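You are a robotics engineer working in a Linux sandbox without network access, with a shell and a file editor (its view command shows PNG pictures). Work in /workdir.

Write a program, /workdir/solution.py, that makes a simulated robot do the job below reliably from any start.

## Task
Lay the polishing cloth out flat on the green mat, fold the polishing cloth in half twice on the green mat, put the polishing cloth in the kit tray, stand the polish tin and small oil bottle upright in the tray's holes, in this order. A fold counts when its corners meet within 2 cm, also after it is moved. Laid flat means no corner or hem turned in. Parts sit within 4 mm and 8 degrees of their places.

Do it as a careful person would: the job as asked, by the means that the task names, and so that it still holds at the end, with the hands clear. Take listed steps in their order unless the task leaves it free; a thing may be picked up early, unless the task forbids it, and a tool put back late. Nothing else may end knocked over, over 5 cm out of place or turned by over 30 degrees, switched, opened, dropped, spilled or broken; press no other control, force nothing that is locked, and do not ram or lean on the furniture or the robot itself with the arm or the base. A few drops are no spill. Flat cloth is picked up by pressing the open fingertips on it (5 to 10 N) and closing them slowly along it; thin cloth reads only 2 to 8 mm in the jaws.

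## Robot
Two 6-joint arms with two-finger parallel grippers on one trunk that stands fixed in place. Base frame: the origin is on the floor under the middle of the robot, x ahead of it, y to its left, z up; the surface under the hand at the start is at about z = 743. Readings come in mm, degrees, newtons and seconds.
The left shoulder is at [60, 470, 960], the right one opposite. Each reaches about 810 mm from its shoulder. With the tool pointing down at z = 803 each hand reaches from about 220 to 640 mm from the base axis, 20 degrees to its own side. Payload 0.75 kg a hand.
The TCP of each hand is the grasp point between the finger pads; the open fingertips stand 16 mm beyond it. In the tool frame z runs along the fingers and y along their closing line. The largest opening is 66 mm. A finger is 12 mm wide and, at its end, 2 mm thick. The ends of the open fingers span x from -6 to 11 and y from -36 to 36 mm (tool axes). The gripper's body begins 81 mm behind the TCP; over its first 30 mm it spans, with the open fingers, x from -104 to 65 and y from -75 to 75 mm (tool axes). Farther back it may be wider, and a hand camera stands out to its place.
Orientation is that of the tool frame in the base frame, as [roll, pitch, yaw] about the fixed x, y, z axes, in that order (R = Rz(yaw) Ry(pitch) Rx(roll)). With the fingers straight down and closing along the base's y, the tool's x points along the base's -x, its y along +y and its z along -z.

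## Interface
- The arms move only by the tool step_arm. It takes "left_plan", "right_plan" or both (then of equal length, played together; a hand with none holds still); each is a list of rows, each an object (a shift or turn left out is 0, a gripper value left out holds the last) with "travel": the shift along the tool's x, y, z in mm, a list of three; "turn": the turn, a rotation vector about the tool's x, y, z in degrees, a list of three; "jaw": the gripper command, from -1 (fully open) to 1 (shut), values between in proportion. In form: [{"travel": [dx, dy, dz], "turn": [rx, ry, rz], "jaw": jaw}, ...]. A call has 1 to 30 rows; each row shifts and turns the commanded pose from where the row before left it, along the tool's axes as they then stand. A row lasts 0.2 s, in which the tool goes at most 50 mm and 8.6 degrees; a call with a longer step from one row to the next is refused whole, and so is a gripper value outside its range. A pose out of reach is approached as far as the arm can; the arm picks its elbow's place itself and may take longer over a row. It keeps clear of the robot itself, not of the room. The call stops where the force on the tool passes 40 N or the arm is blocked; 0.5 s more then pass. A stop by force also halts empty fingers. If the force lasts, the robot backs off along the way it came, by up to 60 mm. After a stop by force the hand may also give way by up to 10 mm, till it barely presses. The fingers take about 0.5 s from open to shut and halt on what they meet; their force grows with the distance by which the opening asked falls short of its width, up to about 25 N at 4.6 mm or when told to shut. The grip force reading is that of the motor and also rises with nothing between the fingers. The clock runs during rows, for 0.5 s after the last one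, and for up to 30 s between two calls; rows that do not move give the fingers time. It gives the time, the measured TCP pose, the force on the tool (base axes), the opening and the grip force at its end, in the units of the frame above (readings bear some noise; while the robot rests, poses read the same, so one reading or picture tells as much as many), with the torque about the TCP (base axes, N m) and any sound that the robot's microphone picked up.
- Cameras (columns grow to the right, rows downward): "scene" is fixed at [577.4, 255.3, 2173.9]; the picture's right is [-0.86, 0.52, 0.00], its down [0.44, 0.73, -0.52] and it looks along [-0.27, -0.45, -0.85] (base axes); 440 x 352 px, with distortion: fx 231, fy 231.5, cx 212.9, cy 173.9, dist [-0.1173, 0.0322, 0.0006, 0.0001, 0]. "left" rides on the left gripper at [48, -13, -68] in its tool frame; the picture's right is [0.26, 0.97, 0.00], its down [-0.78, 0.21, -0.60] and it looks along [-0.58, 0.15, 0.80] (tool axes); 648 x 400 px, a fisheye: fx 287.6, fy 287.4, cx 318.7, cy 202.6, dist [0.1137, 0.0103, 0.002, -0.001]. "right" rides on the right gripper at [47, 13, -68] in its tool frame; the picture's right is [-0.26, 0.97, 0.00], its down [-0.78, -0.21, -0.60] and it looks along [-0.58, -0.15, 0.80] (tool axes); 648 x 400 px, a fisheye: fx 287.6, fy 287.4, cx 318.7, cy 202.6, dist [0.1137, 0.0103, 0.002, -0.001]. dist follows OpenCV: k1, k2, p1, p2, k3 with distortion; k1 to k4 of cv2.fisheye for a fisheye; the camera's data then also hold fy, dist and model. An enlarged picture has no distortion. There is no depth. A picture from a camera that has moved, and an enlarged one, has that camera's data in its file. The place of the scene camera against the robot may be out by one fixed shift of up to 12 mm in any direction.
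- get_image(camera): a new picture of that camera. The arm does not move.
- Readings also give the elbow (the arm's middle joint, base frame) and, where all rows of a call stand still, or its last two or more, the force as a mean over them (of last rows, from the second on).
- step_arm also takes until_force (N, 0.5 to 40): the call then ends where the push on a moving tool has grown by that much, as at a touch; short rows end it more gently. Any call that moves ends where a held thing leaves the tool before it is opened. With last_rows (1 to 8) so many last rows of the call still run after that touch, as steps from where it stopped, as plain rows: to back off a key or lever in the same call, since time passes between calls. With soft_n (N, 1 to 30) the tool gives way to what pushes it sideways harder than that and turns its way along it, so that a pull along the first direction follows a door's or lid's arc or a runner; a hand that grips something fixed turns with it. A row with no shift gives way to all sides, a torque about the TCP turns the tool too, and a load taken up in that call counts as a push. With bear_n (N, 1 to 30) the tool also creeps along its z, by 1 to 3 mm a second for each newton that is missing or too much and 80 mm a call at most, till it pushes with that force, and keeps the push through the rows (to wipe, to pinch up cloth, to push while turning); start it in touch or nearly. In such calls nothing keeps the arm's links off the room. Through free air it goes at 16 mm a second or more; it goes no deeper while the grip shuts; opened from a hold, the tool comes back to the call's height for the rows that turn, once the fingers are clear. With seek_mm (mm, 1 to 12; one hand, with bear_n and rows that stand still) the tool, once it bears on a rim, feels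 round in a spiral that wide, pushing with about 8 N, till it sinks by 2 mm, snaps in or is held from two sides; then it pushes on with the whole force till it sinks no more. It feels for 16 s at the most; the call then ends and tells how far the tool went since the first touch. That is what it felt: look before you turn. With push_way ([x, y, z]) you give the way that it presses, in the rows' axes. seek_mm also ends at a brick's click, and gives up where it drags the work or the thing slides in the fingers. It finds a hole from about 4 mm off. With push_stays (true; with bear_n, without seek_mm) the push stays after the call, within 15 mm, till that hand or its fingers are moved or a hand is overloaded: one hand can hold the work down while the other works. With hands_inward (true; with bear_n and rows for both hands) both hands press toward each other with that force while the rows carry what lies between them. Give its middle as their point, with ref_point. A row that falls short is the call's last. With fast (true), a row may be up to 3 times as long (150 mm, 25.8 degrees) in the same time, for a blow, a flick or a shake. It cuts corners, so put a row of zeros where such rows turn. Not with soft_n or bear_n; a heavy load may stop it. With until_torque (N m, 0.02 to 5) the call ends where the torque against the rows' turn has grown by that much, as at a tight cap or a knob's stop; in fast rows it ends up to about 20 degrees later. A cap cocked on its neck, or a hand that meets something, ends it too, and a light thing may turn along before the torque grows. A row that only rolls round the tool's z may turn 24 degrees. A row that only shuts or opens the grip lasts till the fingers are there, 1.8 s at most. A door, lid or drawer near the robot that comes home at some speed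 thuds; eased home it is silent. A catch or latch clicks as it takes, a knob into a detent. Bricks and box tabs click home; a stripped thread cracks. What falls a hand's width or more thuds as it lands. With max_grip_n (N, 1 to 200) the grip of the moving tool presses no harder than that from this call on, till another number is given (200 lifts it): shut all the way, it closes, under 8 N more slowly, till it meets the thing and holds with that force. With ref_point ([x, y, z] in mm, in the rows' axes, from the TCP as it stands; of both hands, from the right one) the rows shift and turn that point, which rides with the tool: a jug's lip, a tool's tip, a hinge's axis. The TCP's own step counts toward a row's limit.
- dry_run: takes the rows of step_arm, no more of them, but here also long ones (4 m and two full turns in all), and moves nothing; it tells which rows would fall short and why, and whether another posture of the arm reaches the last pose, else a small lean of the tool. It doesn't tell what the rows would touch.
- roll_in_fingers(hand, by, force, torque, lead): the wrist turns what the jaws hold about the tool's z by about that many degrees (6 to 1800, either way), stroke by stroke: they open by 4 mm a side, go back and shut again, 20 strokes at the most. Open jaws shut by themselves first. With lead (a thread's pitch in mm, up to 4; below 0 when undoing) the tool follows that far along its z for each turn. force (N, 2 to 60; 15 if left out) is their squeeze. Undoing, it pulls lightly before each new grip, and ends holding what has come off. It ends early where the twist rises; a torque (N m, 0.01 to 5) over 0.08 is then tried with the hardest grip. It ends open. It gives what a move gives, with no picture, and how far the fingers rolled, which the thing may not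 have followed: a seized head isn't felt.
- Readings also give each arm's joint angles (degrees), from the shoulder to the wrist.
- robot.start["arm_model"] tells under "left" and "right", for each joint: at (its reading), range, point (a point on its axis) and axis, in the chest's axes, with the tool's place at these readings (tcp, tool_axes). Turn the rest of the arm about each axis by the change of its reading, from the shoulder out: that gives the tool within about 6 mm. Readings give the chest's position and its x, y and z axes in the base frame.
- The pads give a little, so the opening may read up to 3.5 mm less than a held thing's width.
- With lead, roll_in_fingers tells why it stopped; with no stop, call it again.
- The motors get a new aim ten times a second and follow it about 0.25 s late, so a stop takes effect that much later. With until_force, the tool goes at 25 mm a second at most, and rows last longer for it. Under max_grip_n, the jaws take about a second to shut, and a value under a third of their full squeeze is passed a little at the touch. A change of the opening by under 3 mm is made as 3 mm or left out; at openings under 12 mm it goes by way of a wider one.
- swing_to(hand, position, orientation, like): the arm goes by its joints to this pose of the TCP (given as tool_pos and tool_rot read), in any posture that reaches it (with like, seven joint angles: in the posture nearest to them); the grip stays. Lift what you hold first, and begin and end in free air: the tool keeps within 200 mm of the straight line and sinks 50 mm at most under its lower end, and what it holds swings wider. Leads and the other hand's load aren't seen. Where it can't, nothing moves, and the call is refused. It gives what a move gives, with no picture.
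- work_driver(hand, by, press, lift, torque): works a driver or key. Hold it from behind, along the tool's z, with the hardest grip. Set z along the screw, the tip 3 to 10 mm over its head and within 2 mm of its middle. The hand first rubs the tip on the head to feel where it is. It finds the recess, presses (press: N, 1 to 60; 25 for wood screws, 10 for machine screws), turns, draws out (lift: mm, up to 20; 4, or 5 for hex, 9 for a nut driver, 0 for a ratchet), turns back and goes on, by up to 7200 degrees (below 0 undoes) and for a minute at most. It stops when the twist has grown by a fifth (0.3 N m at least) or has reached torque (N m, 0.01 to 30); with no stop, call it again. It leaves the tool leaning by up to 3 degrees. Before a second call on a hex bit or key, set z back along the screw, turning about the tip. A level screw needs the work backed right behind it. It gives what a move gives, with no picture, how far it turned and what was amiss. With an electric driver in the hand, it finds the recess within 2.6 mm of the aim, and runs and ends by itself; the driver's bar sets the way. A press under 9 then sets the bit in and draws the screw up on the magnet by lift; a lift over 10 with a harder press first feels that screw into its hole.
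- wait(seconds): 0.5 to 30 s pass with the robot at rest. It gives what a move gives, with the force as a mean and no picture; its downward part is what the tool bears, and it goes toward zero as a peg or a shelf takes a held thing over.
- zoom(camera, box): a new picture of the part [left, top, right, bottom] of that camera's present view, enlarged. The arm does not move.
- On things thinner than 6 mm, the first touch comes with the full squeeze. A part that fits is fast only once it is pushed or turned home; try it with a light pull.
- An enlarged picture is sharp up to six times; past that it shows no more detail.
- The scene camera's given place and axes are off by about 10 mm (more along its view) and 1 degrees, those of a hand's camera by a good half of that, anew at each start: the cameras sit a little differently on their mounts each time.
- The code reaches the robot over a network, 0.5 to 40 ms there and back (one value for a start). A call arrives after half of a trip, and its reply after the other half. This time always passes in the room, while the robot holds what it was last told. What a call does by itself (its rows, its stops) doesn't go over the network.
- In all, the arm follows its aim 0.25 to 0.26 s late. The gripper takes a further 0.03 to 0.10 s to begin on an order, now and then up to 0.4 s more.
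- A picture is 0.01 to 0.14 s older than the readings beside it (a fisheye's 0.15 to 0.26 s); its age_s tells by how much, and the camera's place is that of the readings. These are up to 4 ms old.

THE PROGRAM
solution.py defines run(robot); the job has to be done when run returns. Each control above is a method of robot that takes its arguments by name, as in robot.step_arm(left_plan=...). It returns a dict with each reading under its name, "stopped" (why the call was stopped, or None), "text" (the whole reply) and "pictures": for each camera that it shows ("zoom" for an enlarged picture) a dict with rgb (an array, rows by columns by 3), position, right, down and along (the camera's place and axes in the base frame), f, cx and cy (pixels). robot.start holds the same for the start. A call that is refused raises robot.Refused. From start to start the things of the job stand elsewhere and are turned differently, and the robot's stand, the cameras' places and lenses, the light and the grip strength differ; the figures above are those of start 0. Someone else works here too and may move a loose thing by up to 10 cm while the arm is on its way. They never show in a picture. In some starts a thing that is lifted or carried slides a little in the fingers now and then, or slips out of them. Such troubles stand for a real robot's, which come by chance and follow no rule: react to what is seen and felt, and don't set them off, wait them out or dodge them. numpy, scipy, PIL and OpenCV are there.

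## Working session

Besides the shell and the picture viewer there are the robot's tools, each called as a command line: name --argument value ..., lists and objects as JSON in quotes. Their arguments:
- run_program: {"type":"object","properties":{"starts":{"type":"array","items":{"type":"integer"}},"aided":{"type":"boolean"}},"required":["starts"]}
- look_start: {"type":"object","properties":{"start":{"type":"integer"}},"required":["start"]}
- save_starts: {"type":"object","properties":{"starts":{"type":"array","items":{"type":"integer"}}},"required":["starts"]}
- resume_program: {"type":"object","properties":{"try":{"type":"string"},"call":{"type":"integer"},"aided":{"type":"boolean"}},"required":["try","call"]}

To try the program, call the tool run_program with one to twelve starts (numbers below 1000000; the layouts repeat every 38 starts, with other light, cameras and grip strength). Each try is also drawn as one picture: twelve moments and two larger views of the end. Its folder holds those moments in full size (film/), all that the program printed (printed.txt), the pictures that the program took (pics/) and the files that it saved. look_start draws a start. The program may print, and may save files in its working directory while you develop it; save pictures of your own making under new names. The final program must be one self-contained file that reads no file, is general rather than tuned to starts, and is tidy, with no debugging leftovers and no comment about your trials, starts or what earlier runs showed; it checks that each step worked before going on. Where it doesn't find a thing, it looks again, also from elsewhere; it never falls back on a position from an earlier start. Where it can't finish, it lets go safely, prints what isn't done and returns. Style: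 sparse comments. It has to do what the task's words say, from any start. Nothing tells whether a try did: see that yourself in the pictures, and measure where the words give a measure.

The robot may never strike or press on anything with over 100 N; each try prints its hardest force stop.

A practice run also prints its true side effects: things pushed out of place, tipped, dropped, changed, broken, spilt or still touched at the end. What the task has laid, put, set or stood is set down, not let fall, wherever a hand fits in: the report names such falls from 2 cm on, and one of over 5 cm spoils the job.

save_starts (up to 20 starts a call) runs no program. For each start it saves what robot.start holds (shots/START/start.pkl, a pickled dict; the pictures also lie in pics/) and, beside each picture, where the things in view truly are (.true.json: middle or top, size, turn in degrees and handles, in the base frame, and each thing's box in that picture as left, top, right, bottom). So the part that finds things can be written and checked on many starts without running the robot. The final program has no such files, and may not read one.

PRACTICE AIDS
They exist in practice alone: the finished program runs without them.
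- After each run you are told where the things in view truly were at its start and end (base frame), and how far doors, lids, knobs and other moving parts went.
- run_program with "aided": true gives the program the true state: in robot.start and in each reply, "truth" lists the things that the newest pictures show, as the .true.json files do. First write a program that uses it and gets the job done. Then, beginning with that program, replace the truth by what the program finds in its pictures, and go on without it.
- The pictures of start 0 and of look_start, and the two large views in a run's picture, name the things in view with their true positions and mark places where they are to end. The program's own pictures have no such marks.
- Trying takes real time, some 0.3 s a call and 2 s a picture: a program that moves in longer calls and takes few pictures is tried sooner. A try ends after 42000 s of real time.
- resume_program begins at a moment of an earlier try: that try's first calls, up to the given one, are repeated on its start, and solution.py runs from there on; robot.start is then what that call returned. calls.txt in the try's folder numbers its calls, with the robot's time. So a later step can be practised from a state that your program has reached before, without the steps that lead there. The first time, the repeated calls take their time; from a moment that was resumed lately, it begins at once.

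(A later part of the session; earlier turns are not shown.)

```bash
cd /workdir; cat src/e_clothsight.py; cat dev/e20.py; cat dev/hook.py
```

```text
# ---------------------------------------------------------------- seeing the cloth

class ClothMap:
    """A view laid onto the mat's plane at 1 mm a pixel, with the cloth and its hem marked."""

    HALF = 360
    LEVEL = 2.0

    def __init__(self, view, centre=(0, 0)):
        self.view = view
        self.origin = np.round(centre[:2]) - self.HALF
        places = np.moveaxis(np.mgrid[:2 * self.HALF, :2 * self.HALF], 0, -1) + self.origin
        pixels = view.project(np.dstack([places, np.full(places.shape[:2], self.LEVEL)])).astype(np.float32)
        layers = np.dstack([view.over_red, view.over_blue, view.light]).astype(np.float32)
        self.over_red, self.over_blue, self.light = cv2.split(cv2.remap(layers, pixels, None, cv2.INTER_LINEAR))
        warm = (self.over_blue - self.over_red > 0.72) & (self.over_red < 0.1) & (self.light > 2.9)
        yellow = warm & (self.over_blue > 0.85) & (self.over_red > -0.35)
        wood = grow(shrink((self.over_blue + 0.8 * self.over_red < 0.43) & (self.over_red < -0.05), 3), 3)
        labels, count = ndimage.label(warm & ~wood & grow(yellow, 9))
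        votes = np.bincount(labels[yellow], minlength=count + 1)
        self.cloth = (votes > max(150, 0.02 * votes.max()))[labels]
        self.bare = ~self.cloth & (self.light > 2.9) & ((self.over_red > 0.3) | (self.light > 4.3))
        self.area = self.cloth.sum()
        redness = -self.over_red / np.maximum(self.over_blue - self.over_red, 0.5)
        self.redness = redness - (np.median(redness[self.cloth]) if self.area else 0)
        self.hem = np.clip((self.redness - 0.05) / 0.12, 0, 1) * grow(self.cloth, 1)

    def sample(self, layer, points):
        index = np.moveaxis(np.asarray(points) - self.origin, -1, 0)
        return ndimage.map_coordinates(np.asarray(layer, np.float32), index, order=1)

    def points(self):
        return np.argwhere(self.cloth) + self.origin

    def outline(self):
        """The outline at 1 mm steps, anticlockwise, with its inward normals."""
        contours, _ = cv2.findContours(self.cloth.astype(np.uint8), cv2.RETR_EXTERNAL, cv2.CHAIN_APPROX_NONE)
        ring = max(contours, key=cv2.contourArea)[:, 0, ::-1].astype(np.float32)
        ring = ring if cv2.contourArea(ring, True) > 0 else ring[::-1]
        ring = ndimage.gaussian_filter1d(ring, 1.2, axis=0, mode="wrap")
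        run = np.r_[0, np.cumsum(norm(np.diff(ring, axis=0)))]
        ring = np.stack([np.interp(np.arange(run[-1]), run, c) for c in ring.T], 1) + self.origin
        return ring, perp(unit(np.roll(ring, -4, 0) - np.roll(ring, 4, 0)))

    def edges(self):
        """The points of the outline that have bare ground beside them, with their inward normals."""
        if self.area < 500:
            return np.zeros((2, 0, 2))
        ring, normals = self.outline()
        free = self.sample(self.bare, ring - 5 * normals) > 0.5
        return ring[free], normals[free]

    def border(self, point, inward, reach):
        """How far inward of a point the edge runs that faces this way near it; or None."""
        ring, normals = self.edges()
        depths = (ring - point) @ inward
        near = (np.abs((ring - point) @ perp(inward)) < 14) & (np.abs(depths) < reach) & (normals @ inward > 0.75)
        return np.median(depths[near]) if near.sum() > 8 else None

    def corner(self, guess, ways, reach):
        """The corner near a guess whose hems run along these two ways; or None."""
        for span in (reach + 20, 24):
            offsets = [self.border(guess + span * other, way, reach) for way, other in (ways, ways[::-1])]
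            if None in offsets:
                return None
            guess = guess + np.dot(offsets, ways)
        return guess


def fit_end(sheets, middle, onward, width):
    """The middle and the outward way of the cloth's lying end, found from rough ones."""
    ring, normals = (np.vstack(parts) for parts in zip(*(sheet.edges() for sheet in sheets)))
    run = np.arange(8, 60, 4)
    edges = [(cKDTree(ring[normals @ inward > 0.8]), np.stack(np.broadcast_arrays(*points), 1)) for side in (-1, 1)
             for inward, points in ((-onward, (0, side * (width / 2 - 1.4 * run))), (-side * perp(onward), (-run, side * width / 2)))]

    def score(ends, step):
        axes = np.stack([heading(ends[:, 2]), heading(ends[:, 2] + 90)], 1)
        misses = np.hstack([tree.query(ends[:, None, :2] + points @ axes)[0] for tree, points in edges])
        return np.exp(-(misses / (step + 4)) ** 2).mean(1)

    end, quality = climb(score, np.r_[middle, bearing(onward)], [1, 1, 60 / width], [16, 8, 4, 2, 1, 0.5])
    if quality < 0.25:
        raise Failure("the cloth's other end was not seen")
    return end[:2], heading(end[2])


class Spots:
    """Places along a map's outline, graded by how likely a pinch there takes one hem alone."""

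    PITCH = 4

    def __init__(self, sheet, other):
        self.sheet = sheet
        self.openness = min(sheet.area, other.area) / CLOTH ** 2
        ring, inward = sheet.outline()
        depths = np.arange(1, 5)[:, None, None]

        def nearby(values, size=13):
            return ndimage.uniform_filter1d(values.astype(float), size, mode="wrap")

        def angle(near, far):
            ahead, behind = (np.roll(ring, far * s, 0) - np.roll(ring, near * s, 0) for s in (-1, 1))
            return (bearing(behind) - bearing(ahead)) % 360

        hem = sheet.sample(sheet.hem, ring + depths * inward).max(0)
        bare = sheet.sample(sheet.bare, ring - (2 * depths + 4) * inward).mean(0)
        creases = np.clip(np.hypot(*np.gradient(blur(sheet.light, 1.0))) / 0.06 - 0.5, 0, 1)
        flaws = sheet.sample(np.where(sheet.cloth, np.maximum(sheet.hem, creases), 1),
                             ring + np.arange(8, 24, 2)[:, None, None] * inward).mean(0)
        raised = cKDTree(other.outline()[0]).query(ring)[0]
        grade = nearby(hem) * nearby(bare) * np.exp(-3 * nearby(flaws) - ((angle(0, 12) - 178) / 50) ** 2)
        grade *= (0.25 + 0.75 * np.exp(-(nearby(raised) / 5) ** 2)) * (1 - nearby(other.sample(other.bare, ring + 5 * inward)))
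        corner = nearby(hem, 41) * np.exp(-((angle(4, 18) - 88) / 30) ** 2)
        notch = np.clip((angle(2, 14) - 200) / 70, 0, 0.85)
        self.points, self.inward, self.hem, self.grade, self.corner, self.notch = (
            a[::self.PITCH] for a in (ring, inward, nearby(hem, 5), grade, corner, notch))

    def hold(self, index, sense):
        """A spot and the way inward; or the corner just behind it, and also the way along the hem."""
        point, inward = self.points[index], self.inward[index]
        ways = np.array([inward, -sense * perp(inward)])
        behind = self.corner.take(index - sense * np.arange(13), mode="wrap")
        beside = self.grade.take(index - sense * (np.argmax(behind) - 7), mode="wrap")
        cornered = behind.max() > 0.4 and beside > 0.5 * self.grade[index]
        corner = self.sheet.corner(point - np.argmax(behind) * self.PITCH * ways[1], ways, 10) if cornered else None
        return (point, ways[:1]) if corner is None else (corner, ways)

    def runs(self):
        """Pairs of spots that may share a hem: their indices, their distance along it, and their worth."""
        count = len(self.points)
        first = np.arange(count)[:, None]
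        steps = np.arange(min(count // 2, 380 // self.PITCH))
        last = (first + steps) % count
        hem = np.cumsum(self.hem[last], 1) / (steps + 1)
        breaks = np.roll(np.maximum.accumulate(np.maximum(self.corner, self.notch)[last] * (steps > 2), 1), 2, 1)
        length = np.broadcast_to(steps * self.PITCH, last.shape)
        worth = np.interp(length, [90, 200, 245, 270, 310, 380], [0, 0.6, 0.8, 1, 1, 0.6])
        worth *= np.abs(hem) ** 1.5 * (1 - breaks) * np.sqrt(np.abs(self.grade[first] * self.grade[last]))
        worth *= np.minimum(norm(self.points[last] - self.points[first]) / (length + 1), 1) ** (14 * max(self.openness - 0.27, 0))
        return np.broadcast_to(first, last.shape).ravel(), last.ravel(), length.ravel(), worth.ravel()


class Patch:
    """The cloth as a four-sided patch, from maps that share their origin."""

    def __init__(self, sheets):
        whole = copy.copy(sheets[0])
        whole.cloth = np.any([sheet.cloth for sheet in sheets], 0)
        whole.cloth &= ~np.any([shrink(sheet.bare, 1) for sheet in sheets], 0)
        whole.hem = np.max([sheet.hem for sheet in sheets], 0)
        ring, inward = whole.outline()
        box = cv2.boxPoints(cv2.minAreaRect(ring.astype(np.float32)))
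        self.corners = box[np.argsort(bearing(box - box.mean(0)))].astype(float)
        for _ in range(2):
            nearest = np.argmin(self.depths(ring), 1)
            if np.bincount(nearest, minlength=4).min() > 20:
                lines = np.array([cv2.fitLine(ring[nearest == side].astype(np.float32), cv2.DIST_L1, 0, 0.01, 0.01)[:, 0]
                                  for side in range(4)], float)
                lines = np.c_[perp(lines[:, :2]), -(perp(lines[:, :2]) * lines[:, 2:]).sum(1)]
                meets = np.cross(np.roll(lines, 1, 0), lines)
                if np.abs(meets[:, 2]).min() > 0.7:
                    self.corners = meets[:, :2] / meets[:, 2:]
        self.sheets = sheets
        self.ring = ring
        self.centre = self.corners.mean(0)
        self.middles = (np.roll(self.corners, -1, 0) + self.corners) / 2
        self.middles += np.diag(self.depths(ring[cKDTree(ring).query(self.middles)[1]]))[:, None] * self.inward
        self.sides = norm(np.roll(self.corners, -1, 0) - self.corners)
        self.area = whole.cloth.sum()
        self.blunt = cKDTree(ring).query(self.corners)[0]
        self.ragged = np.abs(self.depths(ring).min(1)).max()
        hem = whole.sample(whole.hem, ring + np.arange(0, 6)[:, None, None] * inward).max(0) > 0.4
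        self.hemmed = np.bincount(nearest, hem, 4) / (np.bincount(nearest, minlength=4) + 1e-9)
        strays = np.sort(self.depths(np.argwhere(whole.cloth & (whole.hem > 0.7)) + whole.origin).min(1))
        self.stray = strays[-15] if len(strays) > 15 else 0.0

    @property
    def inward(self):
        return perp(unit(np.roll(self.corners, -1, 0) - self.corners))

    def depths(self, points):
        """How far inside each of the sides the points lie."""
        return ((points[:, None] - self.corners) * self.inward).sum(-1)

    @property
    def unevenness(self):
        """Below 1 if the cloth lies open with no corner or hem turned in."""
        return max((CLOTH - self.sides.min()) / 14, self.blunt.max() / 11, self.ragged / 10,
                   (1 - self.hemmed.min()) / 0.12, self.stray / 13)
@guarded
def run(robot):
    global SNAP
    SNAP=False
    rig=begin(robot); rig.calibrate(); true_things(rig); W=ClothWork(rig); W.TRIES=7; K=KitWork(rig); K.tray=frame([-40,-385,0])
    for cycle in range(2):
        if time.time()-SPY.t0>1000: break
        SNAP=False; P=W.spread(); checkpoint(rig,'flat',P=P); SNAP=True
        if W.attempt(W.fold,P,0):
            P=W.survey(); checkpoint(rig,'strip',P=P)
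            if W.attempt(W.fold,P,1,['right']):
                P=W.survey(); K.locate_tray(); checkpoint(rig,'packet',P=P,tray=K.tray)
                if P.area<.3*CLOTH**2 and W.attempt(W.pack,P,K.tray):
                    well=apply(K.tray,WELL); P=Patch([ClothMap(rig.inspect('right',box_of(well,WELL_HALF)),well)]); checkpoint(rig,'packed',P=P,tray=K.tray)
                    if cycle==0 and time.time()-SPY.t0<900: W.attempt(W.unpack,P.centre,K.tray)
                    else: break

# ======== development hooks (never part of the final program)
import pickle, time, os, sys, traceback
np.set_printoptions(precision=1,suppress=True,linewidth=200)
class Spy:
    def __init__(s,robot):
        s.r=robot; s.start=robot.start; s.Refused=robot.Refused; s.last=dict(robot.start); s.n=0; s.f=open('log.txt','w'); s.t0=time.time(); s.rig=None; s.mat=None
        os.makedirs('v',exist_ok=True); s.note_truth(robot.start)
    def note_truth(s,r):
        for t in r.get('truth',[]):
            if t['name']=='green mat': s.mat=np.array(t['top'])
            if t['name']=='kit tray' and 'top' in t and s.mat is None: s.mat=np.array(t['top'])+[79,385,-2]
    def __getattr__(s,name):
        def f(**k):
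            try: r=getattr(s.r,name)(**k)
            except s.Refused as e: s.log('STOP refused',name,e); raise
            s.n+=1; s.last.update(r); s.note_truth(r)
            if name in('get_image','zoom'): s.pic=list(r['pictures'].values())[0]
            if r.get('stopped'): s.log('STOP',name,r['stopped'][:60])
            if 'out of reach' in r.get('text',''): s.log('STOP short',r['text'].split('out of reach')[1][30:130])
            return r
        return f
    def log(s,*a): print('[%d t%.0f r%.0f]'%(s.n,s.last.get('clock',0),time.time()-s.t0),*a,file=s.f,flush=True)
    def truth(s,name='polishing cloth',key='own_corners'):
        for t in s.last.get('truth',[]):
            if t['name']==name and key in t:
                v=np.array(t[key]); return v-s.mat if v.ndim and v.shape[-1]==3 and key!='size' else v
SPY=None
def log(*a): SPY.log(*a)
def _dump(kind,hand,view):
    p={k:v for k,v in SPY.pic.items() if k!='rgb'}
    cv2.imwrite('v/%04d_%s.png'%(SPY.n,hand),view.rgb[...,::-1])
    pickle.dump(dict(p=p,pose=view.pose,cast=view.cast,hand=hand,kind=kind,truth=SPY.last.get('truth'),mat=SPY.mat,arms={h:(a.pose,a.gap,a.eye) for h,a in SPY.rig.arms.items()},stack=[f.name for f in traceback.extract_stack()[-7:-2]]),open('v/%04d_%s.pkl'%(SPY.n,hand),'wb'))
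_look,_zoom=Rig.look,Rig.zoom
def look_(self,hand,*a,**k):
    arm=self.arms[hand]; before=arm.pose@arm.eye; n=len(self.calibration.shots[hand]); tip=np.linalg.inv(arm.eye)
    v=_look(self,hand,*a,**k); _dump('look',hand,v)
    d=((v.pose-before)@tip)[:3,3]
    if VERB or norm(d)>3 and n>6: log('look',hand,'learnt' if len(self.calibration.shots[hand])>n else 'NOT learnt',d)
    return v
def zoom_(self,hand,*a,**k):
    v=_zoom(self,hand,*a,**k); _dump('zoom',hand,v); return v
Rig.look,Rig.zoom=look_,zoom_
VERB=False
def checkpoint(rig,tag,**extra):
    d={k:v for k,v in rig.__dict__.items() if k!='robot'}
    pickle.dump((d,SPY.n,SPY.mat,SPY.start,extra),open('ck_%d.pkl'%SPY.n,'wb')); log('CHECKPOINT',tag)
def begin(robot,ck=None):
    global SPY
    SPY=Spy(robot)
    if ck is None: rig=Rig(SPY); extra={}
    else:
        d,SPY.n,SPY.mat,SPY.start,extra=_Un(open('/workdir/runs/'+ck,'rb')).load()
        rig=Rig.__new__(Rig); rig.__dict__.update(d); rig.robot=SPY
        for a in rig.arms.values():
            if not hasattr(a,'posture'): a.posture=list(robot.start.get(a.hand+'_joint angles',SPY.start[a.hand+'_joint angles']))
            if not hasattr(a,'low'): a.low=np.maximum(a.limits[:,0]+4,[-120,-30,32,-100,14,-168]); a.high=np.minimum(a.limits[:,1]-2,[120,70,165,100,124,168])
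            if not hasattr(a,'bias'): a.bias=np.zeros(6); a.command=a.command-a.SAG*a.burden(a.goal); a.lead=np.sign(a.lead)
    SPY.rig=rig; SPY.extra=extra
    return rig
class _Un(pickle.Unpickler):
    def find_class(s,m,n): return globals()[n] if n in globals() and isinstance(globals()[n],type) and not m.startswith(('numpy','scipy')) else super().find_class(m,n)
import types as _t
_m=_t.ModuleType('devmod'); sys.modules['devmod']=_m
for _k,_v in list(globals().items()):
    if isinstance(_v,type) and _v.__module__==Rig.__module__ and _v is not Rig: _v.__module__='devmod'; setattr(_m,_k,_v)
Rig.__module__='devmod'; _m.Rig=Rig
def snap(tag='',c=(0,0,60),half=(270,270,80)):
    """scene zoom for my own eyes"""
    p=SPY.start['pictures']['scene']; T=SPY.rig.arms['left'].base@camera_frame(p)
    u=Lens(p).pixels(apply(np.linalg.inv(T),np.array(c)+np.array(list(itertools.product((-1,1),repeat=3)))*half))
    m=u.mean(0); u=m+(u-m)*.72
    r=SPY.zoom(camera='scene',box=[int(x) for x in (*np.maximum(u.min(0),0),*np.minimum(u.max(0),[440,352]))])
    os.makedirs('s',exist_ok=True); cv2.imwrite('s/%04d_%s.png'%(SPY.n,tag),r['pictures']['zoom']['rgb'][...,::-1])
    t=SPY.truth()
    log('snap',tag,None if t is None else t.astype(int).tolist(),SPY.truth(key='lies_open'),'gaps',[a.gap for a in SPY.rig.arms.values()])
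def true_things(rig):
    for t in SPY.start.get('truth',[]):
        if 'foot_top_z' in t and t['name'] in('polish tin','small oil bottle'): rig.things[t['name']]=((np.array(t['centre'])-SPY.mat)[:2],np.array(t['size'][:2])/2,t['foot_top_z'][1]-743)
    rig.things['tray']=(np.array([-40,-385.]),np.array([143,104.]),27)
def guarded(f):
    def run(robot):
        try: f(robot)
        except Exception as e:
            log(traceback.format_exc()); print('EXC',repr(e)[:200])
    return run
def traced(cls,name,fmt=None):
    f=getattr(cls,name)
    def g(self,*a,**k):
        r=f(self,*a,**k); log(name,fmt(self,r,*a) if fmt else r); return r
    setattr(cls,name,g)
def gaps_(): return [a.gap for a in SPY.rig.arms.values()]
def yt(T): return T[:3,3].astype(int).tolist(),int(bearing(-T[:2,0])),int(np.degrees(np.arccos(-T[2,2])))
traced(ClothWork,'pinch',lambda s,r,P,*a:(r,gaps_(),[(h[0],*yt(T)) for h,T in P.items()],'W'+''.join(str(len(w)) for w in a[1].values())))
traced(ClothWork,'lay_out',lambda s,r,*a:(r,int(a[-1]),int(s.bar[4]),gaps_()))
traced(ClothWork,'trail')
traced(Rig,'jaws',lambda s,r,H,*a:[(h[0],(s.arms[h].pose-s.arms[h].target)[:3,3],s.arms[h].force.round(),s.arms[h].gap) for h in H])
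def ps(P): return 'u%.2f'%P.unevenness,P.sides.round(),'b',P.blunt.round(),'r%.0f s%.0f a%.2f'%(P.ragged,P.stray,P.area/CLOTH**2),(P.hemmed*100).round()
_send=Rig.send
def send_(self,joints,*a,**k):
    r=_send(self,joints,*a,**k)
    with open('send.pkl','ab') as f:
        for h in joints:
            m=self.arms[h]; pickle.dump(dict(n=SPY.n,h=h,cmd=m.command,q=m.joints,goal=m.goal,lead=m.lead,F=m.force,gap=m.gap,T=m.target,P=m.pose,stop=r,rows=np.array(joints[h]),by=[x.name for x in traceback.extract_stack()[-7:-1]]),f)
    return r
Rig.send=send_
_pi=Patch.__init__
def pi_(s,*a,**k): _pi(s,*a,**k); t=SPY.truth(); s.sheets[0].view.rgb.shape[:2]!=(400,648) and log('patch',*ps(s),None if t is None else t.astype(int).tolist(),SPY.truth(key='lies_open'))
Patch.__init__=pi_
_rel=ClothWork.release
def rel_(s,hands,*a,**k):
    if SNAP:
        for h in hands: s.rig.look(h,False)
    return _rel(s,hands,*a,**k)
ClothWork.release=rel_; SNAP=True
_feas=Rig.feasible
def feas_(s,poses,slack=0.0):
    ok=_feas(s,poses,slack)
    if slack and not np.all(ok):
        J={h:s.arms[h].solve(T) for h,T in poses.items()}; i=np.argmin(ok)
        log('INFEASIBLE rows',np.flatnonzero(~ok),'of',len(ok),'apart %.0f'%s.apart(J).min(),[(h,T[i,:3,3],J[h][i],'m%.0f r%.0f'%(s.arms[h].margin(T).min(),s.room(h,J[h]).min())) for h,T in poses.items()])
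    return ok
Rig.feasible=feas_
_cl=climb; QS=[0]
def climb(*a): r=_cl(*a); QS.append(round(float(r[1]),2)); return r
def tf(part):
    t=SPY.truth(part.name,'centre'); return None if t is None else (t-[0,0,part.height/2],SPY.truth(part.name,'tilt'))
traced(Part,'find',lambda s,r,*a:(s.name,r,QS[-1],tf(s)))
_ft=fit_tray
def fit_tray(*a): r=_ft(*a); log('tray',r[0][:2,3],'%.1f q%.2f'%(bearing(r[0][:2,0]),r[1])); return r
traced(Rig,'settle',lambda s,r,h,T,*a:(s.arms[h].pose-T)[:3,3])
traced(Rig,'seek',lambda s,r,h:(s.arms[h].pose[:3,3],SPY.last['text'][:300]))
for _n in('grasp','carry','set_down','insert'): traced(KitWork,_n,lambda s,r,h,*a:(h,r,s.arms[h].gap,s.arms[h].pose[:3,3],s.arms[h].force))
traced(KitWork,'seated')
traced(ClothWork,'fold',lambda s,r,*a:bool(r)); traced(ClothWork,'lifts_stack'); traced(ClothWork,'find_edge',lambda s,r,h,g,w:(h,r-g)); traced(ClothWork,'pack',lambda s,r,*a:r)
_fe=fit_end
def fit_end(S,m,o,w):
    try: r=_fe(S,m,o,w)
    finally: q=QS[-1]
    log('fit_end',r[0],r[0]-m,'%.1f'%bearing(r[1]),q); return r
traced(ClothWork,'unpack')
```

```bash
cd /workdir; cat src/a_geometry.py src/b_arm.py
```

```text
"""Spread, fold and pack a polishing cloth, then stand the tin and the bottle in the tray.

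Places are given in the mat's frame: origin in the middle of its top, x away from the
robot, y to the robot's left, z up, in mm. Hand poses are those of the fingertips.
"""
import contextlib
import copy
import itertools

import cv2
import numpy as np
from scipy import ndimage
from scipy.interpolate import BPoly
from scipy.optimize import least_squares
from scipy.spatial import cKDTree
from scipy.spatial.transform import Rotation

HANDS = ("left", "right")
SIDE = {"left": 1, "right": -1}
OTHER = {"left": "right", "right": "left"}
UP = np.array([0.0, 0.0, 1.0])

TIP = 16.0
FULL_GAP = 66.0
MAT_HEIGHT = 743.0
MAT_HALF = np.array([228.0, 238.0])
GRID_PITCH = 20.0
GRID_ORIGIN = np.array([10.0, 0.0])
CLOTH = 326.0


class Failure(Exception):
    """A step that could not be done."""


# ---------------------------------------------------------------- geometry

def unit(v):
    v = np.asarray(v, float)
    return v / (np.linalg.norm(v, axis=-1, keepdims=True) + 1e-12)


def norm(v):
    return np.linalg.norm(v, axis=-1)


def perp(v):
    return np.stack([-v[..., 1], v[..., 0]], -1)


def heading(degrees):
    a = np.radians(degrees)
    return np.stack([np.cos(a), np.sin(a)], -1)


def bearing(v):
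    return np.degrees(np.arctan2(v[..., 1], v[..., 0]))


def wrap(degrees):
    return (degrees + 180.0) % 360.0 - 180.0


def at(xy, z):
    return np.array([xy[0], xy[1], z], float)


def ring_of(centre, radius, z=0.0):
    return np.c_[centre[:2] + radius * heading(np.arange(0, 360, 30)), np.full(12, z)]


def box_of(centre, half):
    return np.array([at(centre[:2] + np.multiply(half, k), 0) for k in itertools.product((-1, 0, 1), repeat=2)])


def hull_of(points, margin):
    """Twelve points round the given ones, so far outside them."""
    ways = heading(np.arange(15, 360, 30))
    return np.c_[points[np.argmax(points[:, :2] @ ways.T, 0), :2] + margin * ways, np.zeros(12)]


def turn_about(axis, degrees):
    """Rotation matrices about a coordinate axis, for any shape of angles."""
    a = np.radians(degrees)
    i, j = (axis + 1) % 3, (axis + 2) % 3
    R = np.zeros(np.shape(a) + (3, 3))
    R[..., axis, axis] = 1
    R[..., i, i] = R[..., j, j] = np.cos(a)
    R[..., j, i] = np.sin(a)
    R[..., i, j] = -np.sin(a)
    return R


def rot_y(degrees):
    return turn_about(1, degrees)


def rot_z(degrees):
    return turn_about(2, degrees)


def rot_vec(degrees):
    return Rotation.from_rotvec(degrees, degrees=True).as_matrix()


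def vec_rot(R):
    return Rotation.from_matrix(R).as_rotvec(degrees=True)


def frame(p, R=np.eye(3)):
    T = np.zeros(np.shape(R)[:-2] + (4, 4))
    T[..., :3, :3], T[..., :3, 3], T[..., 3, 3] = R, p, 1
    return T


def shifted(T, by):
    return frame(T[..., :3, 3] + by, T[..., :3, :3])


def apply(T, points):
    return np.asarray(points, float) @ T[:3, :3].T + T[:3, 3]


def between(A, B, t):
    R = A[:3, :3] @ rot_vec(t * vec_rot(A[:3, :3].T @ B[:3, :3]))
    return frame(A[:3, 3] + t * (B[:3, 3] - A[:3, 3]), R)


def along(way, marks):
    """Poses at fractional indices into a list of poses."""
    return np.array([between(way[int(m)], way[int(m) + 1], m % 1) for m in marks - 1e-9])


def leg_lengths(ways, step, turn):
    """How many steps of this size and turn each leg of the hands' ways takes."""
    return np.max([[max(norm(B[:3, 3] - A[:3, 3]) / step, norm(vec_rot(A[:3, :3].T @ B[:3, :3])) / turn, 1e-3)
                    for A, B in zip(way, way[1:])] for way in ways.values()], 0)


def hand_pose(p, yaw, tilt=0.0):
    """Fingertips at p, level with each other, pointing down and by tilt toward yaw."""
    return frame(p, rot_z(yaw) @ rot_y(180.0 - np.asarray(tilt, float)))


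def climb(score, start, scales, steps):
    """Searches ever finer grids for the values that score best; returns them and their score."""
    grid = np.array(list(itertools.product(*[np.arange(-2, 3) * s if s else [0] for s in scales])))
    for step in steps:
        scores = score(start + step * grid, step)
        start = start + step * grid[np.argmax(scores - 1e-4 * norm(grid))]
    return start, scores.max()
# ---------------------------------------------------------------- arms

class Arm:
    """Kinematics of one arm, as read and as calibrated against the mat."""

    # joint offsets, camera mount shift and turn, sag of shoulder and elbow
    PRIOR = np.array([1.2, 1, 1, 3, 2, 3, 6, 6, 10, 0.5, 0.5, 0.5, 0.3, 0.3])
    # balls (x, y, z from the fingertips, radius) that cover the hand; the first two are the fingers
    BALLS = np.array([[0, 16, -24, 22], [0, -16, -24, 22], [0, 25, -68, 34], [0, -25, -68, 34],
                      [0, 42, -116, 42], [0, -42, -116, 42], [0, 0, -166, 48], [0, 0, -216, 48],
                      [-76, 0, -108, 40], [40, 0, -98, 28]], float)
    RADII = np.r_[BALLS[:, 3], [55] * 4]
    # how far each joint stays off its command: degrees, degrees per burden, degrees per N m
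    FRICTION = np.array([0.3, 0.0, 0.25, 0.15, 0.13, 0.33])
    DRAG = np.array([0.0, 0.55, 0.27, 0.0, 0.0, 0.0])
    SAG = np.array([0.0, 0.95, 0.6, 0.0, 0.0, 0.0])
    SOFTNESS = np.array([0.3, 0.28, 0.24, 0.6, 0.24, 0.0])

    def __init__(self, hand, start):
        model = start["arm_model"][hand]
        points = np.array(model["point"])
        upper = points[3] - points[1]
        self.hand = hand
        self.spin = np.sign(model["axis"][0][2])
        self.shoulder = points[1] + np.round(start["chest position"])
        self.links = norm(upper), norm(points[5] - points[3]), norm(model["tcp"] - points[5]) + TIP
        self.crook = np.degrees(np.arccos(upper[2] / norm(upper))) - model["at"][1]
        self.stops = np.delete(model["range"], 2, 0).T
        self.low = np.maximum(self.stops[0] + 4, [-120, -30, 32, -100, 14, -168])
        self.high = np.minimum(self.stops[1] - 2, [120, 70, 165, 100, 124, 168])
        self.base = np.eye(4)
        self.errors = np.zeros(len(self.PRIOR))
        self.read(start)
        self.mount = np.linalg.inv(self.chain(self.joints)) @ camera_frame(start["pictures"][hand])
        self.command = self.joints - 0.7 * self.SAG * self.burden(self.joints)
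        self.goal = self.joints.copy()
        self.lead = np.zeros(6)
        self.bias = np.zeros(6)

    def read(self, reply):
        key = self.hand + "_"
        if key + "tool_pos" not in reply:
            return
        R = Rotation.from_euler("xyz", reply[key + "tool_rot"], degrees=True).as_matrix()
        self.joints = self.unchain(frame(reply[key + "tool_pos"] + TIP * R[:, 2], R))
        self.force = np.array(reply.get(key + "mean force", reply[key + "wrist_force"]))
        self.posture = list(reply[key + "joint angles"])
        self.gap = reply[key + "finger_gap"]

    def chain(self, q):
        """Fingertip pose in the base frame for joint angles q."""
        q = np.moveaxis(q, -1, 0)
        swivel = rot_z(self.spin * q[0])
        upper = swivel @ rot_y(q[1] + self.crook)
        fore = swivel @ rot_y(q[1] + q[2])
        tool = fore @ rot_z(self.spin * q[3]) @ rot_y(q[4]) @ rot_z(self.spin * q[5])
        tip = sum(R[..., 2] * length for R, length in zip((upper, fore, tool), self.links))
        return frame(self.shoulder + tip, tool)

    def tool(self, q):
        return self.chain(q) @ frame(-TIP * UP)

    def unchain(self, T):
        """Joint angles for fingertip poses in the base frame; out of reach the arm is straight."""
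        a, b, c = self.links
        wrist = T[..., :3, 3] - c * T[..., :3, 2] - self.shoulder
        bend = np.arccos(np.clip((norm(wrist) ** 2 - a * a - b * b) / (2 * a * b), -1, 1))
        lean = np.arctan2(norm(wrist[..., :2]), wrist[..., 2])
        lean = lean - np.arctan2(b * np.sin(bend), a + b * np.cos(bend))
        swivel, lean, bend = bearing(wrist), np.degrees(lean), np.degrees(bend)
        M = np.swapaxes(rot_z(swivel) @ rot_y(lean + bend), -1, -2) @ T[..., :3, :3]
        pitch = np.degrees(np.arccos(np.clip(M[..., 2, 2], -1, 1)))
        roll = np.degrees(np.arctan2(M[..., 2, 1], -M[..., 2, 0]))
        return np.stack([self.spin * swivel, lean - self.crook, bend + self.crook,
                         self.spin * bearing(M[..., 2]), pitch, self.spin * roll], -1)

    def burden(self, q):
        """How heavily the arm's weight bears on each joint."""
        load = np.zeros(q.shape)
        load[..., 2] = np.sin(np.radians(q[..., 1] + q[..., 2]))
        load[..., 1] = np.sin(np.radians(q[..., 1] + self.crook)) + 0.7 * load[..., 2]
        return load

    def offsets(self, q):
        return self.errors[:6] + np.r_[0, self.errors[12:], 0, 0, 0] * (self.burden(q) - [0, 1.4, 0.9, 0, 0, 0])

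    def aim(self, q, press):
        """The command that takes the joints on to q, and there presses down with so many newtons."""
        self.lead = self.lead + np.minimum(np.abs(q - self.goal) / 0.4, 1) * (np.sign(q - self.goal) - self.lead)
        self.goal = q
        burden = self.burden(q)
        levers = np.degrees(self.chain(q) - self.chain(q + np.eye(6)))[:, 2, 3] / 1000
        friction = self.lead * (self.FRICTION + self.DRAG * np.abs(burden))
        command = q + self.bias + friction - self.SAG * burden + self.SOFTNESS * levers * press
        return np.clip(command, self.stops[0] + 0.4, self.stops[1] - 0.4)

    def place(self, q):
        """True fingertip pose in the mat's frame for the readings q."""
        return self.base @ self.chain(q + self.offsets(q))

    def solve(self, T):
        q = self.unchain(np.linalg.inv(self.base) @ T)
        return q - self.offsets(q)

    def margin(self, T, roll=True):
        """Degrees by which poses keep off joint limits and singular postures."""
        q = self.solve(T)
        return np.minimum(q - self.low, self.high - q)[..., :5 + roll].min(-1)

    def within_limits(self, way):
        """The poses of a way that begins here, with each joint held back at its limit."""
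        q = np.degrees(np.unwrap(np.radians(np.vstack([self.goal, self.solve(way)])), axis=0))
        return self.place(np.clip(q[1:], self.low - 1, self.high + 1))

    def balls(self, q):
        """Centres of the balls that cover hand and forearm."""
        T = self.place(q)
        hand = self.BALLS[:, :3] @ np.swapaxes(T[..., :3, :3], -1, -2) + T[..., None, :3, 3]
        forearm = (rot_z(self.spin * q[..., 0]) @ rot_y(q[..., 1] + q[..., 2]))[..., None, :, 2]
        return np.concatenate([hand, hand[..., 7:8, :] - forearm * np.arange(60, 250, 60)[:, None]], -2)

    @property
    def home(self):
        p = at(self.root + [290, -SIDE[self.hand] * 90], 250)
        return hand_pose(p, self.outward(p))

    @property
    def eye(self):
        return self.mount @ frame(self.errors[6:9], rot_vec(self.errors[9:12]))

    @property
    def pose(self):
        return self.place(self.joints)

    @property
    def target(self):
        return self.place(self.goal)

    @property
    def root(self):
        return apply(self.base, self.shoulder)[:2]

    def outward(self, p):
        return bearing(np.asarray(p)[..., :2] - self.root)


class Calibration:
    """Fits the robot's stand, joint offsets and camera mounts to views of the mat."""

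    STAND = np.array([-450.0, -30.0, -MAT_HEIGHT, 0.0])
    STAND_PRIOR = np.array([300.0, 300.0, 1.0, 1.0])
    FLOOR = np.diag(np.square([0.6] * 3 + [0.15] * 3))

    def __init__(self, arms):
        self.arms = arms
        self.shots = {hand: [] for hand in HANDS}
        self.state = np.zeros(4 + 2 * len(Arm.PRIOR))
        self.assign(self.state)

    def assign(self, state):
        stand = self.STAND + self.STAND_PRIOR * state[:4]
        for hand, errors in zip(HANDS, state[4:].reshape(2, -1)):
            self.arms[hand].base = frame(stand[:3], rot_z(stand[3]))
            self.arms[hand].errors = Arm.PRIOR * errors

    def add(self, hand, camera, covariance):
        weight = np.linalg.cholesky(np.linalg.inv(covariance + self.FLOOR)).T
        self.shots[hand].append((self.arms[hand].joints, camera, weight))

    def fit(self):
        shots = {hand: [np.array(column) for column in zip(*rows)]
                 for hand, rows in self.shots.items() if rows}

        def residuals(state):
            self.assign(state)
            out = [state]
            for hand, (joints, cameras, weights) in shots.items():
                model = self.arms[hand].place(joints) @ self.arms[hand].eye
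                turn = vec_rot(model[:, :3, :3] @ np.swapaxes(cameras[:, :3, :3], 1, 2))
                miss = np.einsum("nij,nj->ni", weights, np.c_[(model - cameras)[:, :3, 3], turn])
                out.append((miss / (1 + (norm(miss)[:, None] / 6) ** 2) ** 0.25).ravel())
            return np.concatenate(out)

        self.state = least_squares(residuals, self.state, method="lm", ftol=1e-3).x
        self.assign(self.state)
```

```bash
cd /workdir; cat src/d_rig.py
```

```text
# ---------------------------------------------------------------- moving and looking

class Rig:
    """Both arms and their cameras."""

    PLATE_EDGE = np.array([182.0, 0.0, 835.0])
    LEANS = np.moveaxis(np.mgrid[-90:91:6.0, -90:91:6.0], 0, -1)

    def __init__(self, robot):
        self.robot = robot
        self.arms = {hand: Arm(hand, robot.start) for hand in HANDS}
        self.lenses = {hand: Lens(robot.start["pictures"][hand]) for hand in HANDS}
        self.calibration = Calibration(self.arms)
        self.casts = {}
        self.things = {}
        self.at_rest = True

    @property
    def front(self):
        """The spot before the robot where both hands work best."""
        return (self.arms["left"].root + self.arms["right"].root) / 2 + [370, 0]

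    def nearer(self, point):
        return min(HANDS, key=lambda hand: norm(self.arms[hand].root - point[:2]))

    @contextlib.contextmanager
    def touching(self, name):
        """Lets the hands come close to this thing for a while."""
        thing = self.things.pop(name)
        try:
            yield
        finally:
            self.things[name] = thing

    def send(self, joints, gaps=None, **options):
        """Plays rows of joint commands; tells whether the robot stopped short of their end."""
        paths = {hand: np.vstack([self.arms[hand].command, rows]) for hand, rows in joints.items()}
        parts = np.ceil(leg_lengths({hand: self.arms[hand].tool(path) for hand, path in paths.items()}, 48, 8.2))
        marks = np.concatenate([[0], *(row + np.arange(1, count + 1) / count for row, count in enumerate(parts))])
        plans = {}
        for hand, path in paths.items():
            tools = self.arms[hand].tool(np.transpose([np.interp(marks, np.arange(len(path)), q) for q in path.T]))
            plans[hand] = [{"travel": step[:3, 3].round(6).tolist(), "turn": vec_rot(step[:3, :3]).round(6).tolist()}
                           for step in np.linalg.inv(tools[:-1]) @ tools[1:]]
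            if gaps and hand in gaps:
                openings = np.atleast_1d(gaps[hand])
                for row, gap in zip(plans[hand], np.interp(marks[1:] - 1, np.arange(len(openings)), openings)):
                    row["jaw"] = float(1 - 2 * gap / FULL_GAP)
            self.arms[hand].command = path[-1]
        for first in range(0, len(marks) - 1, 30):
            reply = self.read(self.robot.step_arm(
                **{hand + "_plan": plan[first:first + 30] for hand, plan in plans.items()}, **options))
            if reply["stopped"] or "out of reach" in reply["text"]:
                self.anchor(joints)
                return True
        return False

    def read(self, reply, at_rest=False):
        self.at_rest = at_rest
        for arm in self.arms.values():
            arm.read(reply)
        return reply

    def anchor(self, hands):
        """Holds the hands where they are, by a command that does not build on the ones before."""
        for hand in hands:
            arm = self.arms[hand]
            arm.goal, arm.lead = arm.joints.copy(), np.zeros(6)
            arm.command = arm.aim(arm.goal, 0)
            tool = arm.tool(arm.command)
            angles = Rotation.from_matrix(tool[:3, :3]).as_euler("xyz", degrees=True)
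            try:
                self.read(self.robot.swing_to(hand=hand, position=tool[:3, 3].tolist(),
                                              orientation=angles.tolist(), like=arm.posture))
            except self.robot.Refused:
                arm.command = arm.joints.copy()

    def follow(self, joints, gaps=None, press=0.0):
        """Follows joint paths; gaps and press may change from row to row."""
        return self.send({hand: [self.arms[hand].aim(*row) for row in zip(path, np.broadcast_to(press, len(path)))]
                          for hand, path in joints.items()}, gaps)

    def jaws(self, hands, gaps, press=0.0):
        """Takes the jaws through these gaps, with the hands standing still."""
        return self.follow({hand: [self.arms[hand].goal] * len(gaps) for hand in hands}, dict.fromkeys(hands, gaps), press)

    def room(self, hand, joints):
        """Clearance of an arm from the bench, the robot's own plate and the things about."""
        arm = self.arms[hand]
        balls = arm.balls(joints)
        plate = apply(arm.base, self.PLATE_EDGE)
        gaps = [balls[..., 2:, 2] - arm.RADII[2:], norm(np.maximum((balls - plate)[..., ::2], 0)) - arm.RADII]
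        for centre, half, top in self.things.values():
            outside = np.concatenate([np.abs(balls[..., :2] - centre) - half, balls[..., 2:] - top], -1)
            gaps.append(norm(np.maximum(outside, 0)) - arm.RADII)
        return np.concatenate(gaps, -1).min(-1)

    def apart(self, joints):
        """Clearance between the arms; one that is not named stands still."""
        left, right = (arm.balls(joints.get(hand, arm.goal)) for hand, arm in self.arms.items())
        gaps = norm(left[..., :, None, :] - right[..., None, :, :]) - Arm.RADII - Arm.RADII[:, None]
        return gaps.min((-1, -2))

    def feasible(self, poses, slack=0.0):
        """Which of the hands' poses are within reach and clear of everything."""
        joints = {hand: self.arms[hand].solve(T) for hand, T in poses.items()}
        ok = self.apart(joints) > 10 - 5 * slack
        for hand, T in poses.items():
            ok = ok & (self.arms[hand].margin(T) > -slack) & (self.room(hand, joints[hand]) > 6 - 3 * slack)
        return ok

    def clear_above(self, hand, poses):
        """Which poses the hand can go straight down to, with the other one at rest."""
        away = {OTHER[hand]: self.arms[OTHER[hand]].home}
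        return np.all([self.feasible({hand: shifted(poses, z * UP), **away}) for z in (-2, 65)], 0)

    def move(self, ways, speed=150.0, gaps=None, rest=0, ease=False, close=False):
        """Moves the hands together along straight lines through their lists of poses.

        A close move is a short one that is meant to come near things."""
        ways = {hand: [self.arms[hand].target, *np.reshape(way, (-1, 4, 4))] for hand, way in ways.items()}
        times = np.r_[0, np.cumsum(leg_lengths(ways, 0.2 * speed, 6))]
        count = int(np.ceil(times[-1])) + 3 * ease
        pace = np.minimum(np.minimum(np.arange(count), np.arange(count)[::-1]) + 1, 4 if ease else 1)
        ticks = np.r_[np.cumsum(pace) / pace.sum(), np.ones(rest)] * times[-1]
        poses = {hand: along(way, np.interp(ticks, times, np.arange(len(times)))) for hand, way in ways.items()}
        if not close and not self.feasible({hand: T[min(2, count - 1):] for hand, T in poses.items()}, slack=3).all():
            raise Failure("a move was out of reach or in the way of something")
        return self.follow({hand: self.arms[hand].solve(T) for hand, T in poses.items()}, gaps)

    def settle(self, hand, pose, tolerance):
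        """Comes down to a pose aslant, so that the joints' friction repeats, till the hand is there."""
        arm = self.arms[hand]
        for _ in range(4):
            self.move({hand: [shifted(pose, at(6 * heading(arm.outward(pose[:3, 3]) + 90), 14)), pose]}, 45, close=True)
            self.trim([hand])
            if norm((arm.pose - pose)[:2, 3]) < tolerance:
                return

    def seek(self, hand):
        """Lets the robot feel for a hole with what the hand holds."""
        self.send({hand: [self.arms[hand].command] * 3}, bear_n=6, seek_mm=5)
        self.anchor([hand])

    def strains(self, hand, ideal, partner=None):
        """Costs of a grid of leans from an ideal pose, and the grid's two axes.

        With the other hand's fingertips at partner, leaning about the line to it is cheap."""
        arm, point = self.arms[hand], ideal[:3, 3]
        line = heading(arm.outward(point)) if partner is None else (partner - point)[:2]
        axes = unit([at(line, 0), at(perp(line), 0)])
        poses = frame(point, rot_vec(self.LEANS.reshape(-1, 2) @ axes) @ ideal[:3, :3])
        joints = arm.solve(poses)
        if partner is None:
            spare = self.apart({hand: joints}) - 20
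        else:
            spare = norm(line) / 2 - 7 - ((arm.balls(joints) - point) @ axes[0] + arm.RADII)[:, :len(arm.BALLS)].max(1)
        short = np.maximum([4 - arm.margin(poses, roll=False), 6 - self.room(hand, joints) / 2, -spare / 2], 0).sum(0)
        costs = norm(self.LEANS / [70, 70 if partner is None else 40]) ** 2
        return costs + 0.3 * short.reshape(costs.shape) ** 2, axes

    def leaning(self, hand, ideals, partners):
        """Poses near the ideal ones that lean smoothly, and no more than reach and room need."""
        costs, axes = zip(*(self.strains(hand, T, partner) for T, partner in zip(ideals, partners)))
        size = len(self.LEANS)
        totals = [(norm(self.LEANS) / 16) ** 2 + costs[0]]
        steps = -(norm(self.LEANS[size // 2 - 2:size // 2 + 3, size // 2 - 2:size // 2 + 3]) / 16) ** 2
        for cost in costs[1:]:
            totals.append(ndimage.grey_erosion(totals[-1], structure=steps, mode="nearest") + cost)
        leans = []
        for total in totals[::-1]:
            step = (norm(self.LEANS - leans[-1]) / 16) ** 2 if leans else 0
            leans.append(self.LEANS.reshape(-1, 2)[np.argmin(total + step)])
        leans = ndimage.gaussian_filter1d(leans[::-1], 0.7, axis=0, mode="nearest")
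        poses = frame(ideals[:, :3, 3], rot_vec(np.einsum("ni,nij->nj", leans, axes)) @ ideals[:, :3, :3])
        return self.arms[hand].within_limits(poses)

    def steer(self, ways):
        """Close-set poses along lists of ideal poses, leant to stay within reach."""
        ways = {hand: [self.arms[hand].target, *np.reshape(way, (-1, 4, 4))] for hand, way in ways.items()}
        counts = np.ceil(leg_lengths(ways, 22, 8))
        marks = np.concatenate([leg + np.arange(1, count + 1) / count for leg, count in enumerate(counts)])
        ideals = {hand: along(way, marks) for hand, way in ways.items()}
        return {hand: self.leaning(hand, T, ideals[OTHER[hand]][:, :3, 3] if len(ways) == 2 else [None] * len(T))
                for hand, T in ideals.items()}

    def route(self, stages):
        """Joint paths through these stages, or None if they come too near something."""
        here = {hand: arm.goal for hand, arm in self.arms.items()}
        legs = []
        for stage in stages:
            count = 1
            for hand, end in stage.items():
                tools = self.arms[hand].chain(np.linspace(here[hand], end, 21))
                steps = np.linalg.inv(tools[:-1]) @ tools[1:]
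                count = max(count, norm(steps[:, :3, 3]).max() / 1.9, norm(vec_rot(steps[:, :3, :3])).max() / 0.31)
            ticks = np.cumsum(np.r_[0, np.ones(int(count + 0.4)), 0.5, 0.15])[:, None]
            legs.append({hand: q + (stage.get(hand, q) - q) * ticks / ticks[-1] for hand, q in here.items()})
            here.update(stage)
        moving = {hand for stage in stages for hand in stage}
        joints = {hand: np.vstack([legs[0][hand][:1], *(leg[hand][1:] for leg in legs)]) for hand in moving}
        checks = [(self.apart(joints), 25)]
        for hand, path in joints.items():
            checks += [(self.room(hand, path), 25), (self.arms[hand].place(path)[:, 2, 3], 100)]
        if any(gaps.min() < min(wanted, gaps[0] - 5, gaps[-1] - 5) for gaps, wanted in checks):
            return None
        return {hand: path[1:] for hand, path in joints.items()}

    def swing(self, poses, gaps=None, spare=1):
        """Moves the hands through free air by their joints, by a detour if need be."""
        ends = {hand: self.arms[hand].solve(pose) for hand, pose in poses.items()}
        homes = {hand: self.arms[hand].solve(self.arms[hand].home) for hand in poses}
        singly = [{hand: end} for hand, end in ends.items()]
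        plans = [[ends], singly, singly[::-1]]
        for share in (0.15, 0.3, 0.6, 1.0):
            plans.append([{hand: share * homes[hand] + (1 - share) * (self.arms[hand].goal + end) / 2
                           for hand, end in ends.items()}, ends])
        for order in itertools.permutations(poses):
            backs = [{hand: np.r_[self.arms[hand].goal[0], homes[hand][1:5], self.arms[hand].goal[5]]} for hand in order]
            fronts = {hand: np.r_[end[0], homes[hand][1:5], end[5]] for hand, end in ends.items()}
            plans.append([*backs, fronts, *singly])
        for detours in np.random.default_rng(0).normal([0, -15, 10, 0, 0, 0], [12, 10, 20, 10, 10, 30], (80, 2, 6)):
            plans.append([{hand: np.clip(end + detour, self.arms[hand].low, self.arms[hand].high)
                           for (hand, end), detour in zip(ends.items(), detours)}, ends])
        for stages in plans:
            joints = self.route(stages)
            if joints:
                if not self.follow(joints, gaps):
                    return self.trim(joints, 0.5)
                if spare:
                    return self.swing(poses, gaps, spare - 1)
                raise Failure("an arm was stopped on its way")
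        raise Failure("no clear way for the arms")

    def withdraw(self, hands=HANDS):
        """Raises the hands and takes them to their places of rest."""
        low = {hand: self.arms[hand] for hand in hands if self.arms[hand].target[2, 3] < 60}
        if low:
            self.move(self.steer({hand: shifted(arm.target, UP * (70 - arm.target[2, 3])) for hand, arm in low.items()}), close=True)
        away = {hand: self.arms[hand].home for hand in hands if not np.allclose(self.arms[hand].target, self.arms[hand].home, atol=1)}
        if away:
            self.swing(away)

    def trim(self, hands, share=1.0):
        """After a move in free air, makes up for what the hands fell short by."""
        for hand in hands:
            arm = self.arms[hand]
            arm.bias = np.clip(arm.bias + share * (arm.goal - arm.joints), -1.5, 1.5)

    def look(self, hand, learn=True):
        """A picture from a hand; where the mat is in it, the calibration learns from it."""
        arm = self.arms[hand]
        if not self.at_rest:
            self.read(self.robot.wait(seconds=0.5), at_rest=True)
        picture = self.robot.get_image(camera=hand)["pictures"][hand]
        view = View(picture, arm.pose @ arm.eye, self.casts.get(hand))
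        known = len(self.calibration.shots[hand])
        found = learn and fit_grid(view, *((15, 5) if known < 4 else (4, 1)))
        if not found:
            return view
        pose, covariance = found
        self.casts[hand] = view.cast
        shifts = fit_cells(view, pose, 300 if known < 1 else 60)
        strays = norm(shifts + pose[:2, 3] - view.pose[:2, 3])
        if len(shifts) == 1 and known < 4 or len(shifts) and known >= 3 and strays.min() < 7:
            view.pose = shifted(pose, at(shifts[np.argmin(strays)], 0))
            self.calibration.add(hand, view.pose, covariance)
            self.calibration.fit()
        return view

    def zoom(self, hand, view, points):
        """An enlarged picture of the part of a view, just taken, that holds these points."""
        pixels = view.project(points)
        low, high = np.maximum(pixels.min(0), 0), np.minimum(pixels.max(0), view.lens.size)
        if (high - low).min() < 10:
            return view
        picture = self.robot.zoom(camera=hand, box=[int(x) for x in (*low, *high)])["pictures"]["zoom"]
        return View(picture, view.pose, view.cast)

    def viewpoint(self, hand, point, distance, yaw, slant, row=85):
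        """Hand pose that shows the point in this picture row, looking along yaw at this slant."""
        arm, lens = self.arms[hand], self.lenses[hand]
        ray = arm.eye[:3, :3] @ lens.rays([lens.centre[0], row])
        right = unit(arm.eye[:3, 0] - ray * (ray @ arm.eye[:3, 0]))
        sight = hand_pose(point, yaw, slant)[..., :3, :3]
        R = sight @ np.array([np.cross(right, ray), right, ray])
        return frame(point - distance * sight[..., 2] - R @ arm.eye[:3, 3], R)

    def hidden(self, hand, poses, points, joints):
        """For each pose, the share of the points that its camera misses, with the other arm at joints."""
        arm, other, lens = self.arms[hand], self.arms[OTHER[hand]], self.lenses[hand]
        points = np.vstack([points, 0.4 * (points + np.roll(points, 1, 0)) + 0.2 * points.mean(0)])
        eyes = (poses @ arm.eye)[:, None, :3, 3]
        sights = unit(points - eyes)
        rays = sights @ poses[:, :3, :3]
        outside = (np.abs(lens.pixels(rays @ arm.eye[:3, :3]) - lens.size / 2) > lens.size / 2 - 6).any(-1)
        jaws = arm.eye[:3, 3] + rays * ((np.sign(rays[..., 1:2]) * 32 - arm.eye[1, 3]) / rays[..., 1:2])
        fingers = (jaws[..., 2] < 3) & (np.abs(jaws[..., 0]) < 12 - 0.25 * jaws[..., 2])
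        plate = apply(arm.base, self.PLATE_EDGE) - eyes
        ledge = sights[..., 0] * plate[..., 2] / sights[..., 2] < plate[..., 0]
        limbs = (norm(np.cross(other.balls(joints) - eyes[:, :, None], sights[:, :, None])) < other.RADII).any(-1)
        return (outside | fingers | ledge | limbs).mean(1)

    def lookout(self, hand, points, turn=0.0, partner=None):
        """A near and steep pose from which the hand sees the points, with the other hand at partner."""
        arm, other = self.arms[hand], self.arms[OTHER[hand]]
        centre = (points.min(0) + points.max(0)) / 2
        turns, slants, distances = (a.ravel() for a in np.mgrid[-45:46:15, 16:65:6, 220:561:40])
        poses = np.vstack([self.viewpoint(hand, centre, distances[:, None], arm.outward(centre) + turn + turns, slants, row)
                           for row in (90, 115, 140)])
        cost = np.tile(slants + 0.3 * np.abs(turns) + distances / 10, 3)
        partner = other.target if partner is None else partner
        joints = {hand: arm.solve(poses), other.hand: other.solve(partner)}
        ok = (arm.margin(poses) > 1) & (self.room(hand, joints[hand]) > 25) & (self.apart(joints) > 35)
        if not ok.any():
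            return None
        return poses[ok][np.argmin(cost[ok] + 250 * self.hidden(hand, poses[ok], points, joints[other.hand]))]

    def inspect(self, hand, points, turn=0.0):
        """Takes a hand to where it sees the points; returns an enlarged view of them, or None."""
        pose = self.lookout(hand, points, turn)
        if pose is None:
            return None
        self.swing({hand: pose}, {hand: FULL_GAP})
        return self.zoom(hand, self.look(hand), np.vstack([ring_of(p, 20, z) for p in points for z in (0, 60)]))

    def calibrate(self):
        """Looks at the mat from a spread of postures."""
        # x and y of the point looked at, distance, turn from the arm's direction, slant
        stations = [(0, 60, 450, 0, 22), (-40, 120, 380, 50, 15), (40, 130, 380, -45, 20),
                    (-120, 170, 260, 85, 15), (60, 180, 260, 0, 35), (-130, 170, 240, -70, 15),
                    (-140, 170, 230, 0, -12), (-60, 100, 420, 20, 10), (0, 150, 330, -20, 30),
                    (-100, 150, 300, 40, 25), (-80, 140, 300, -50, 5)]
        for x, y, distance, turn, slant in stations:
            poses = {}
            for hand, arm in self.arms.items():
                point = np.array([x, SIDE[hand] * y, 0.0])
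                options = self.viewpoint(hand, point, distance, arm.outward(point) + SIDE[hand] * turn,
                                         slant + np.arange(0, 30, 5))
                options = options[(arm.margin(options) > 0) & (self.room(hand, arm.solve(options)) > 15)]
                if len(options) and len(self.calibration.shots[hand]) < 7:
                    poses[hand] = options[0]
            if len(poses) == 2 and not self.feasible(poses):
                hand = min(HANDS, key=lambda h: -len(self.calibration.shots[h]))
                poses[hand] = self.arms[hand].home
            if poses and self.feasible(poses):
                self.swing(poses, dict.fromkeys(poses, FULL_GAP))
                for hand in poses:
                    self.look(hand)
        if min(len(shots) for shots in self.calibration.shots.values()) < 4:
            raise Failure("the green mat was not found")
```

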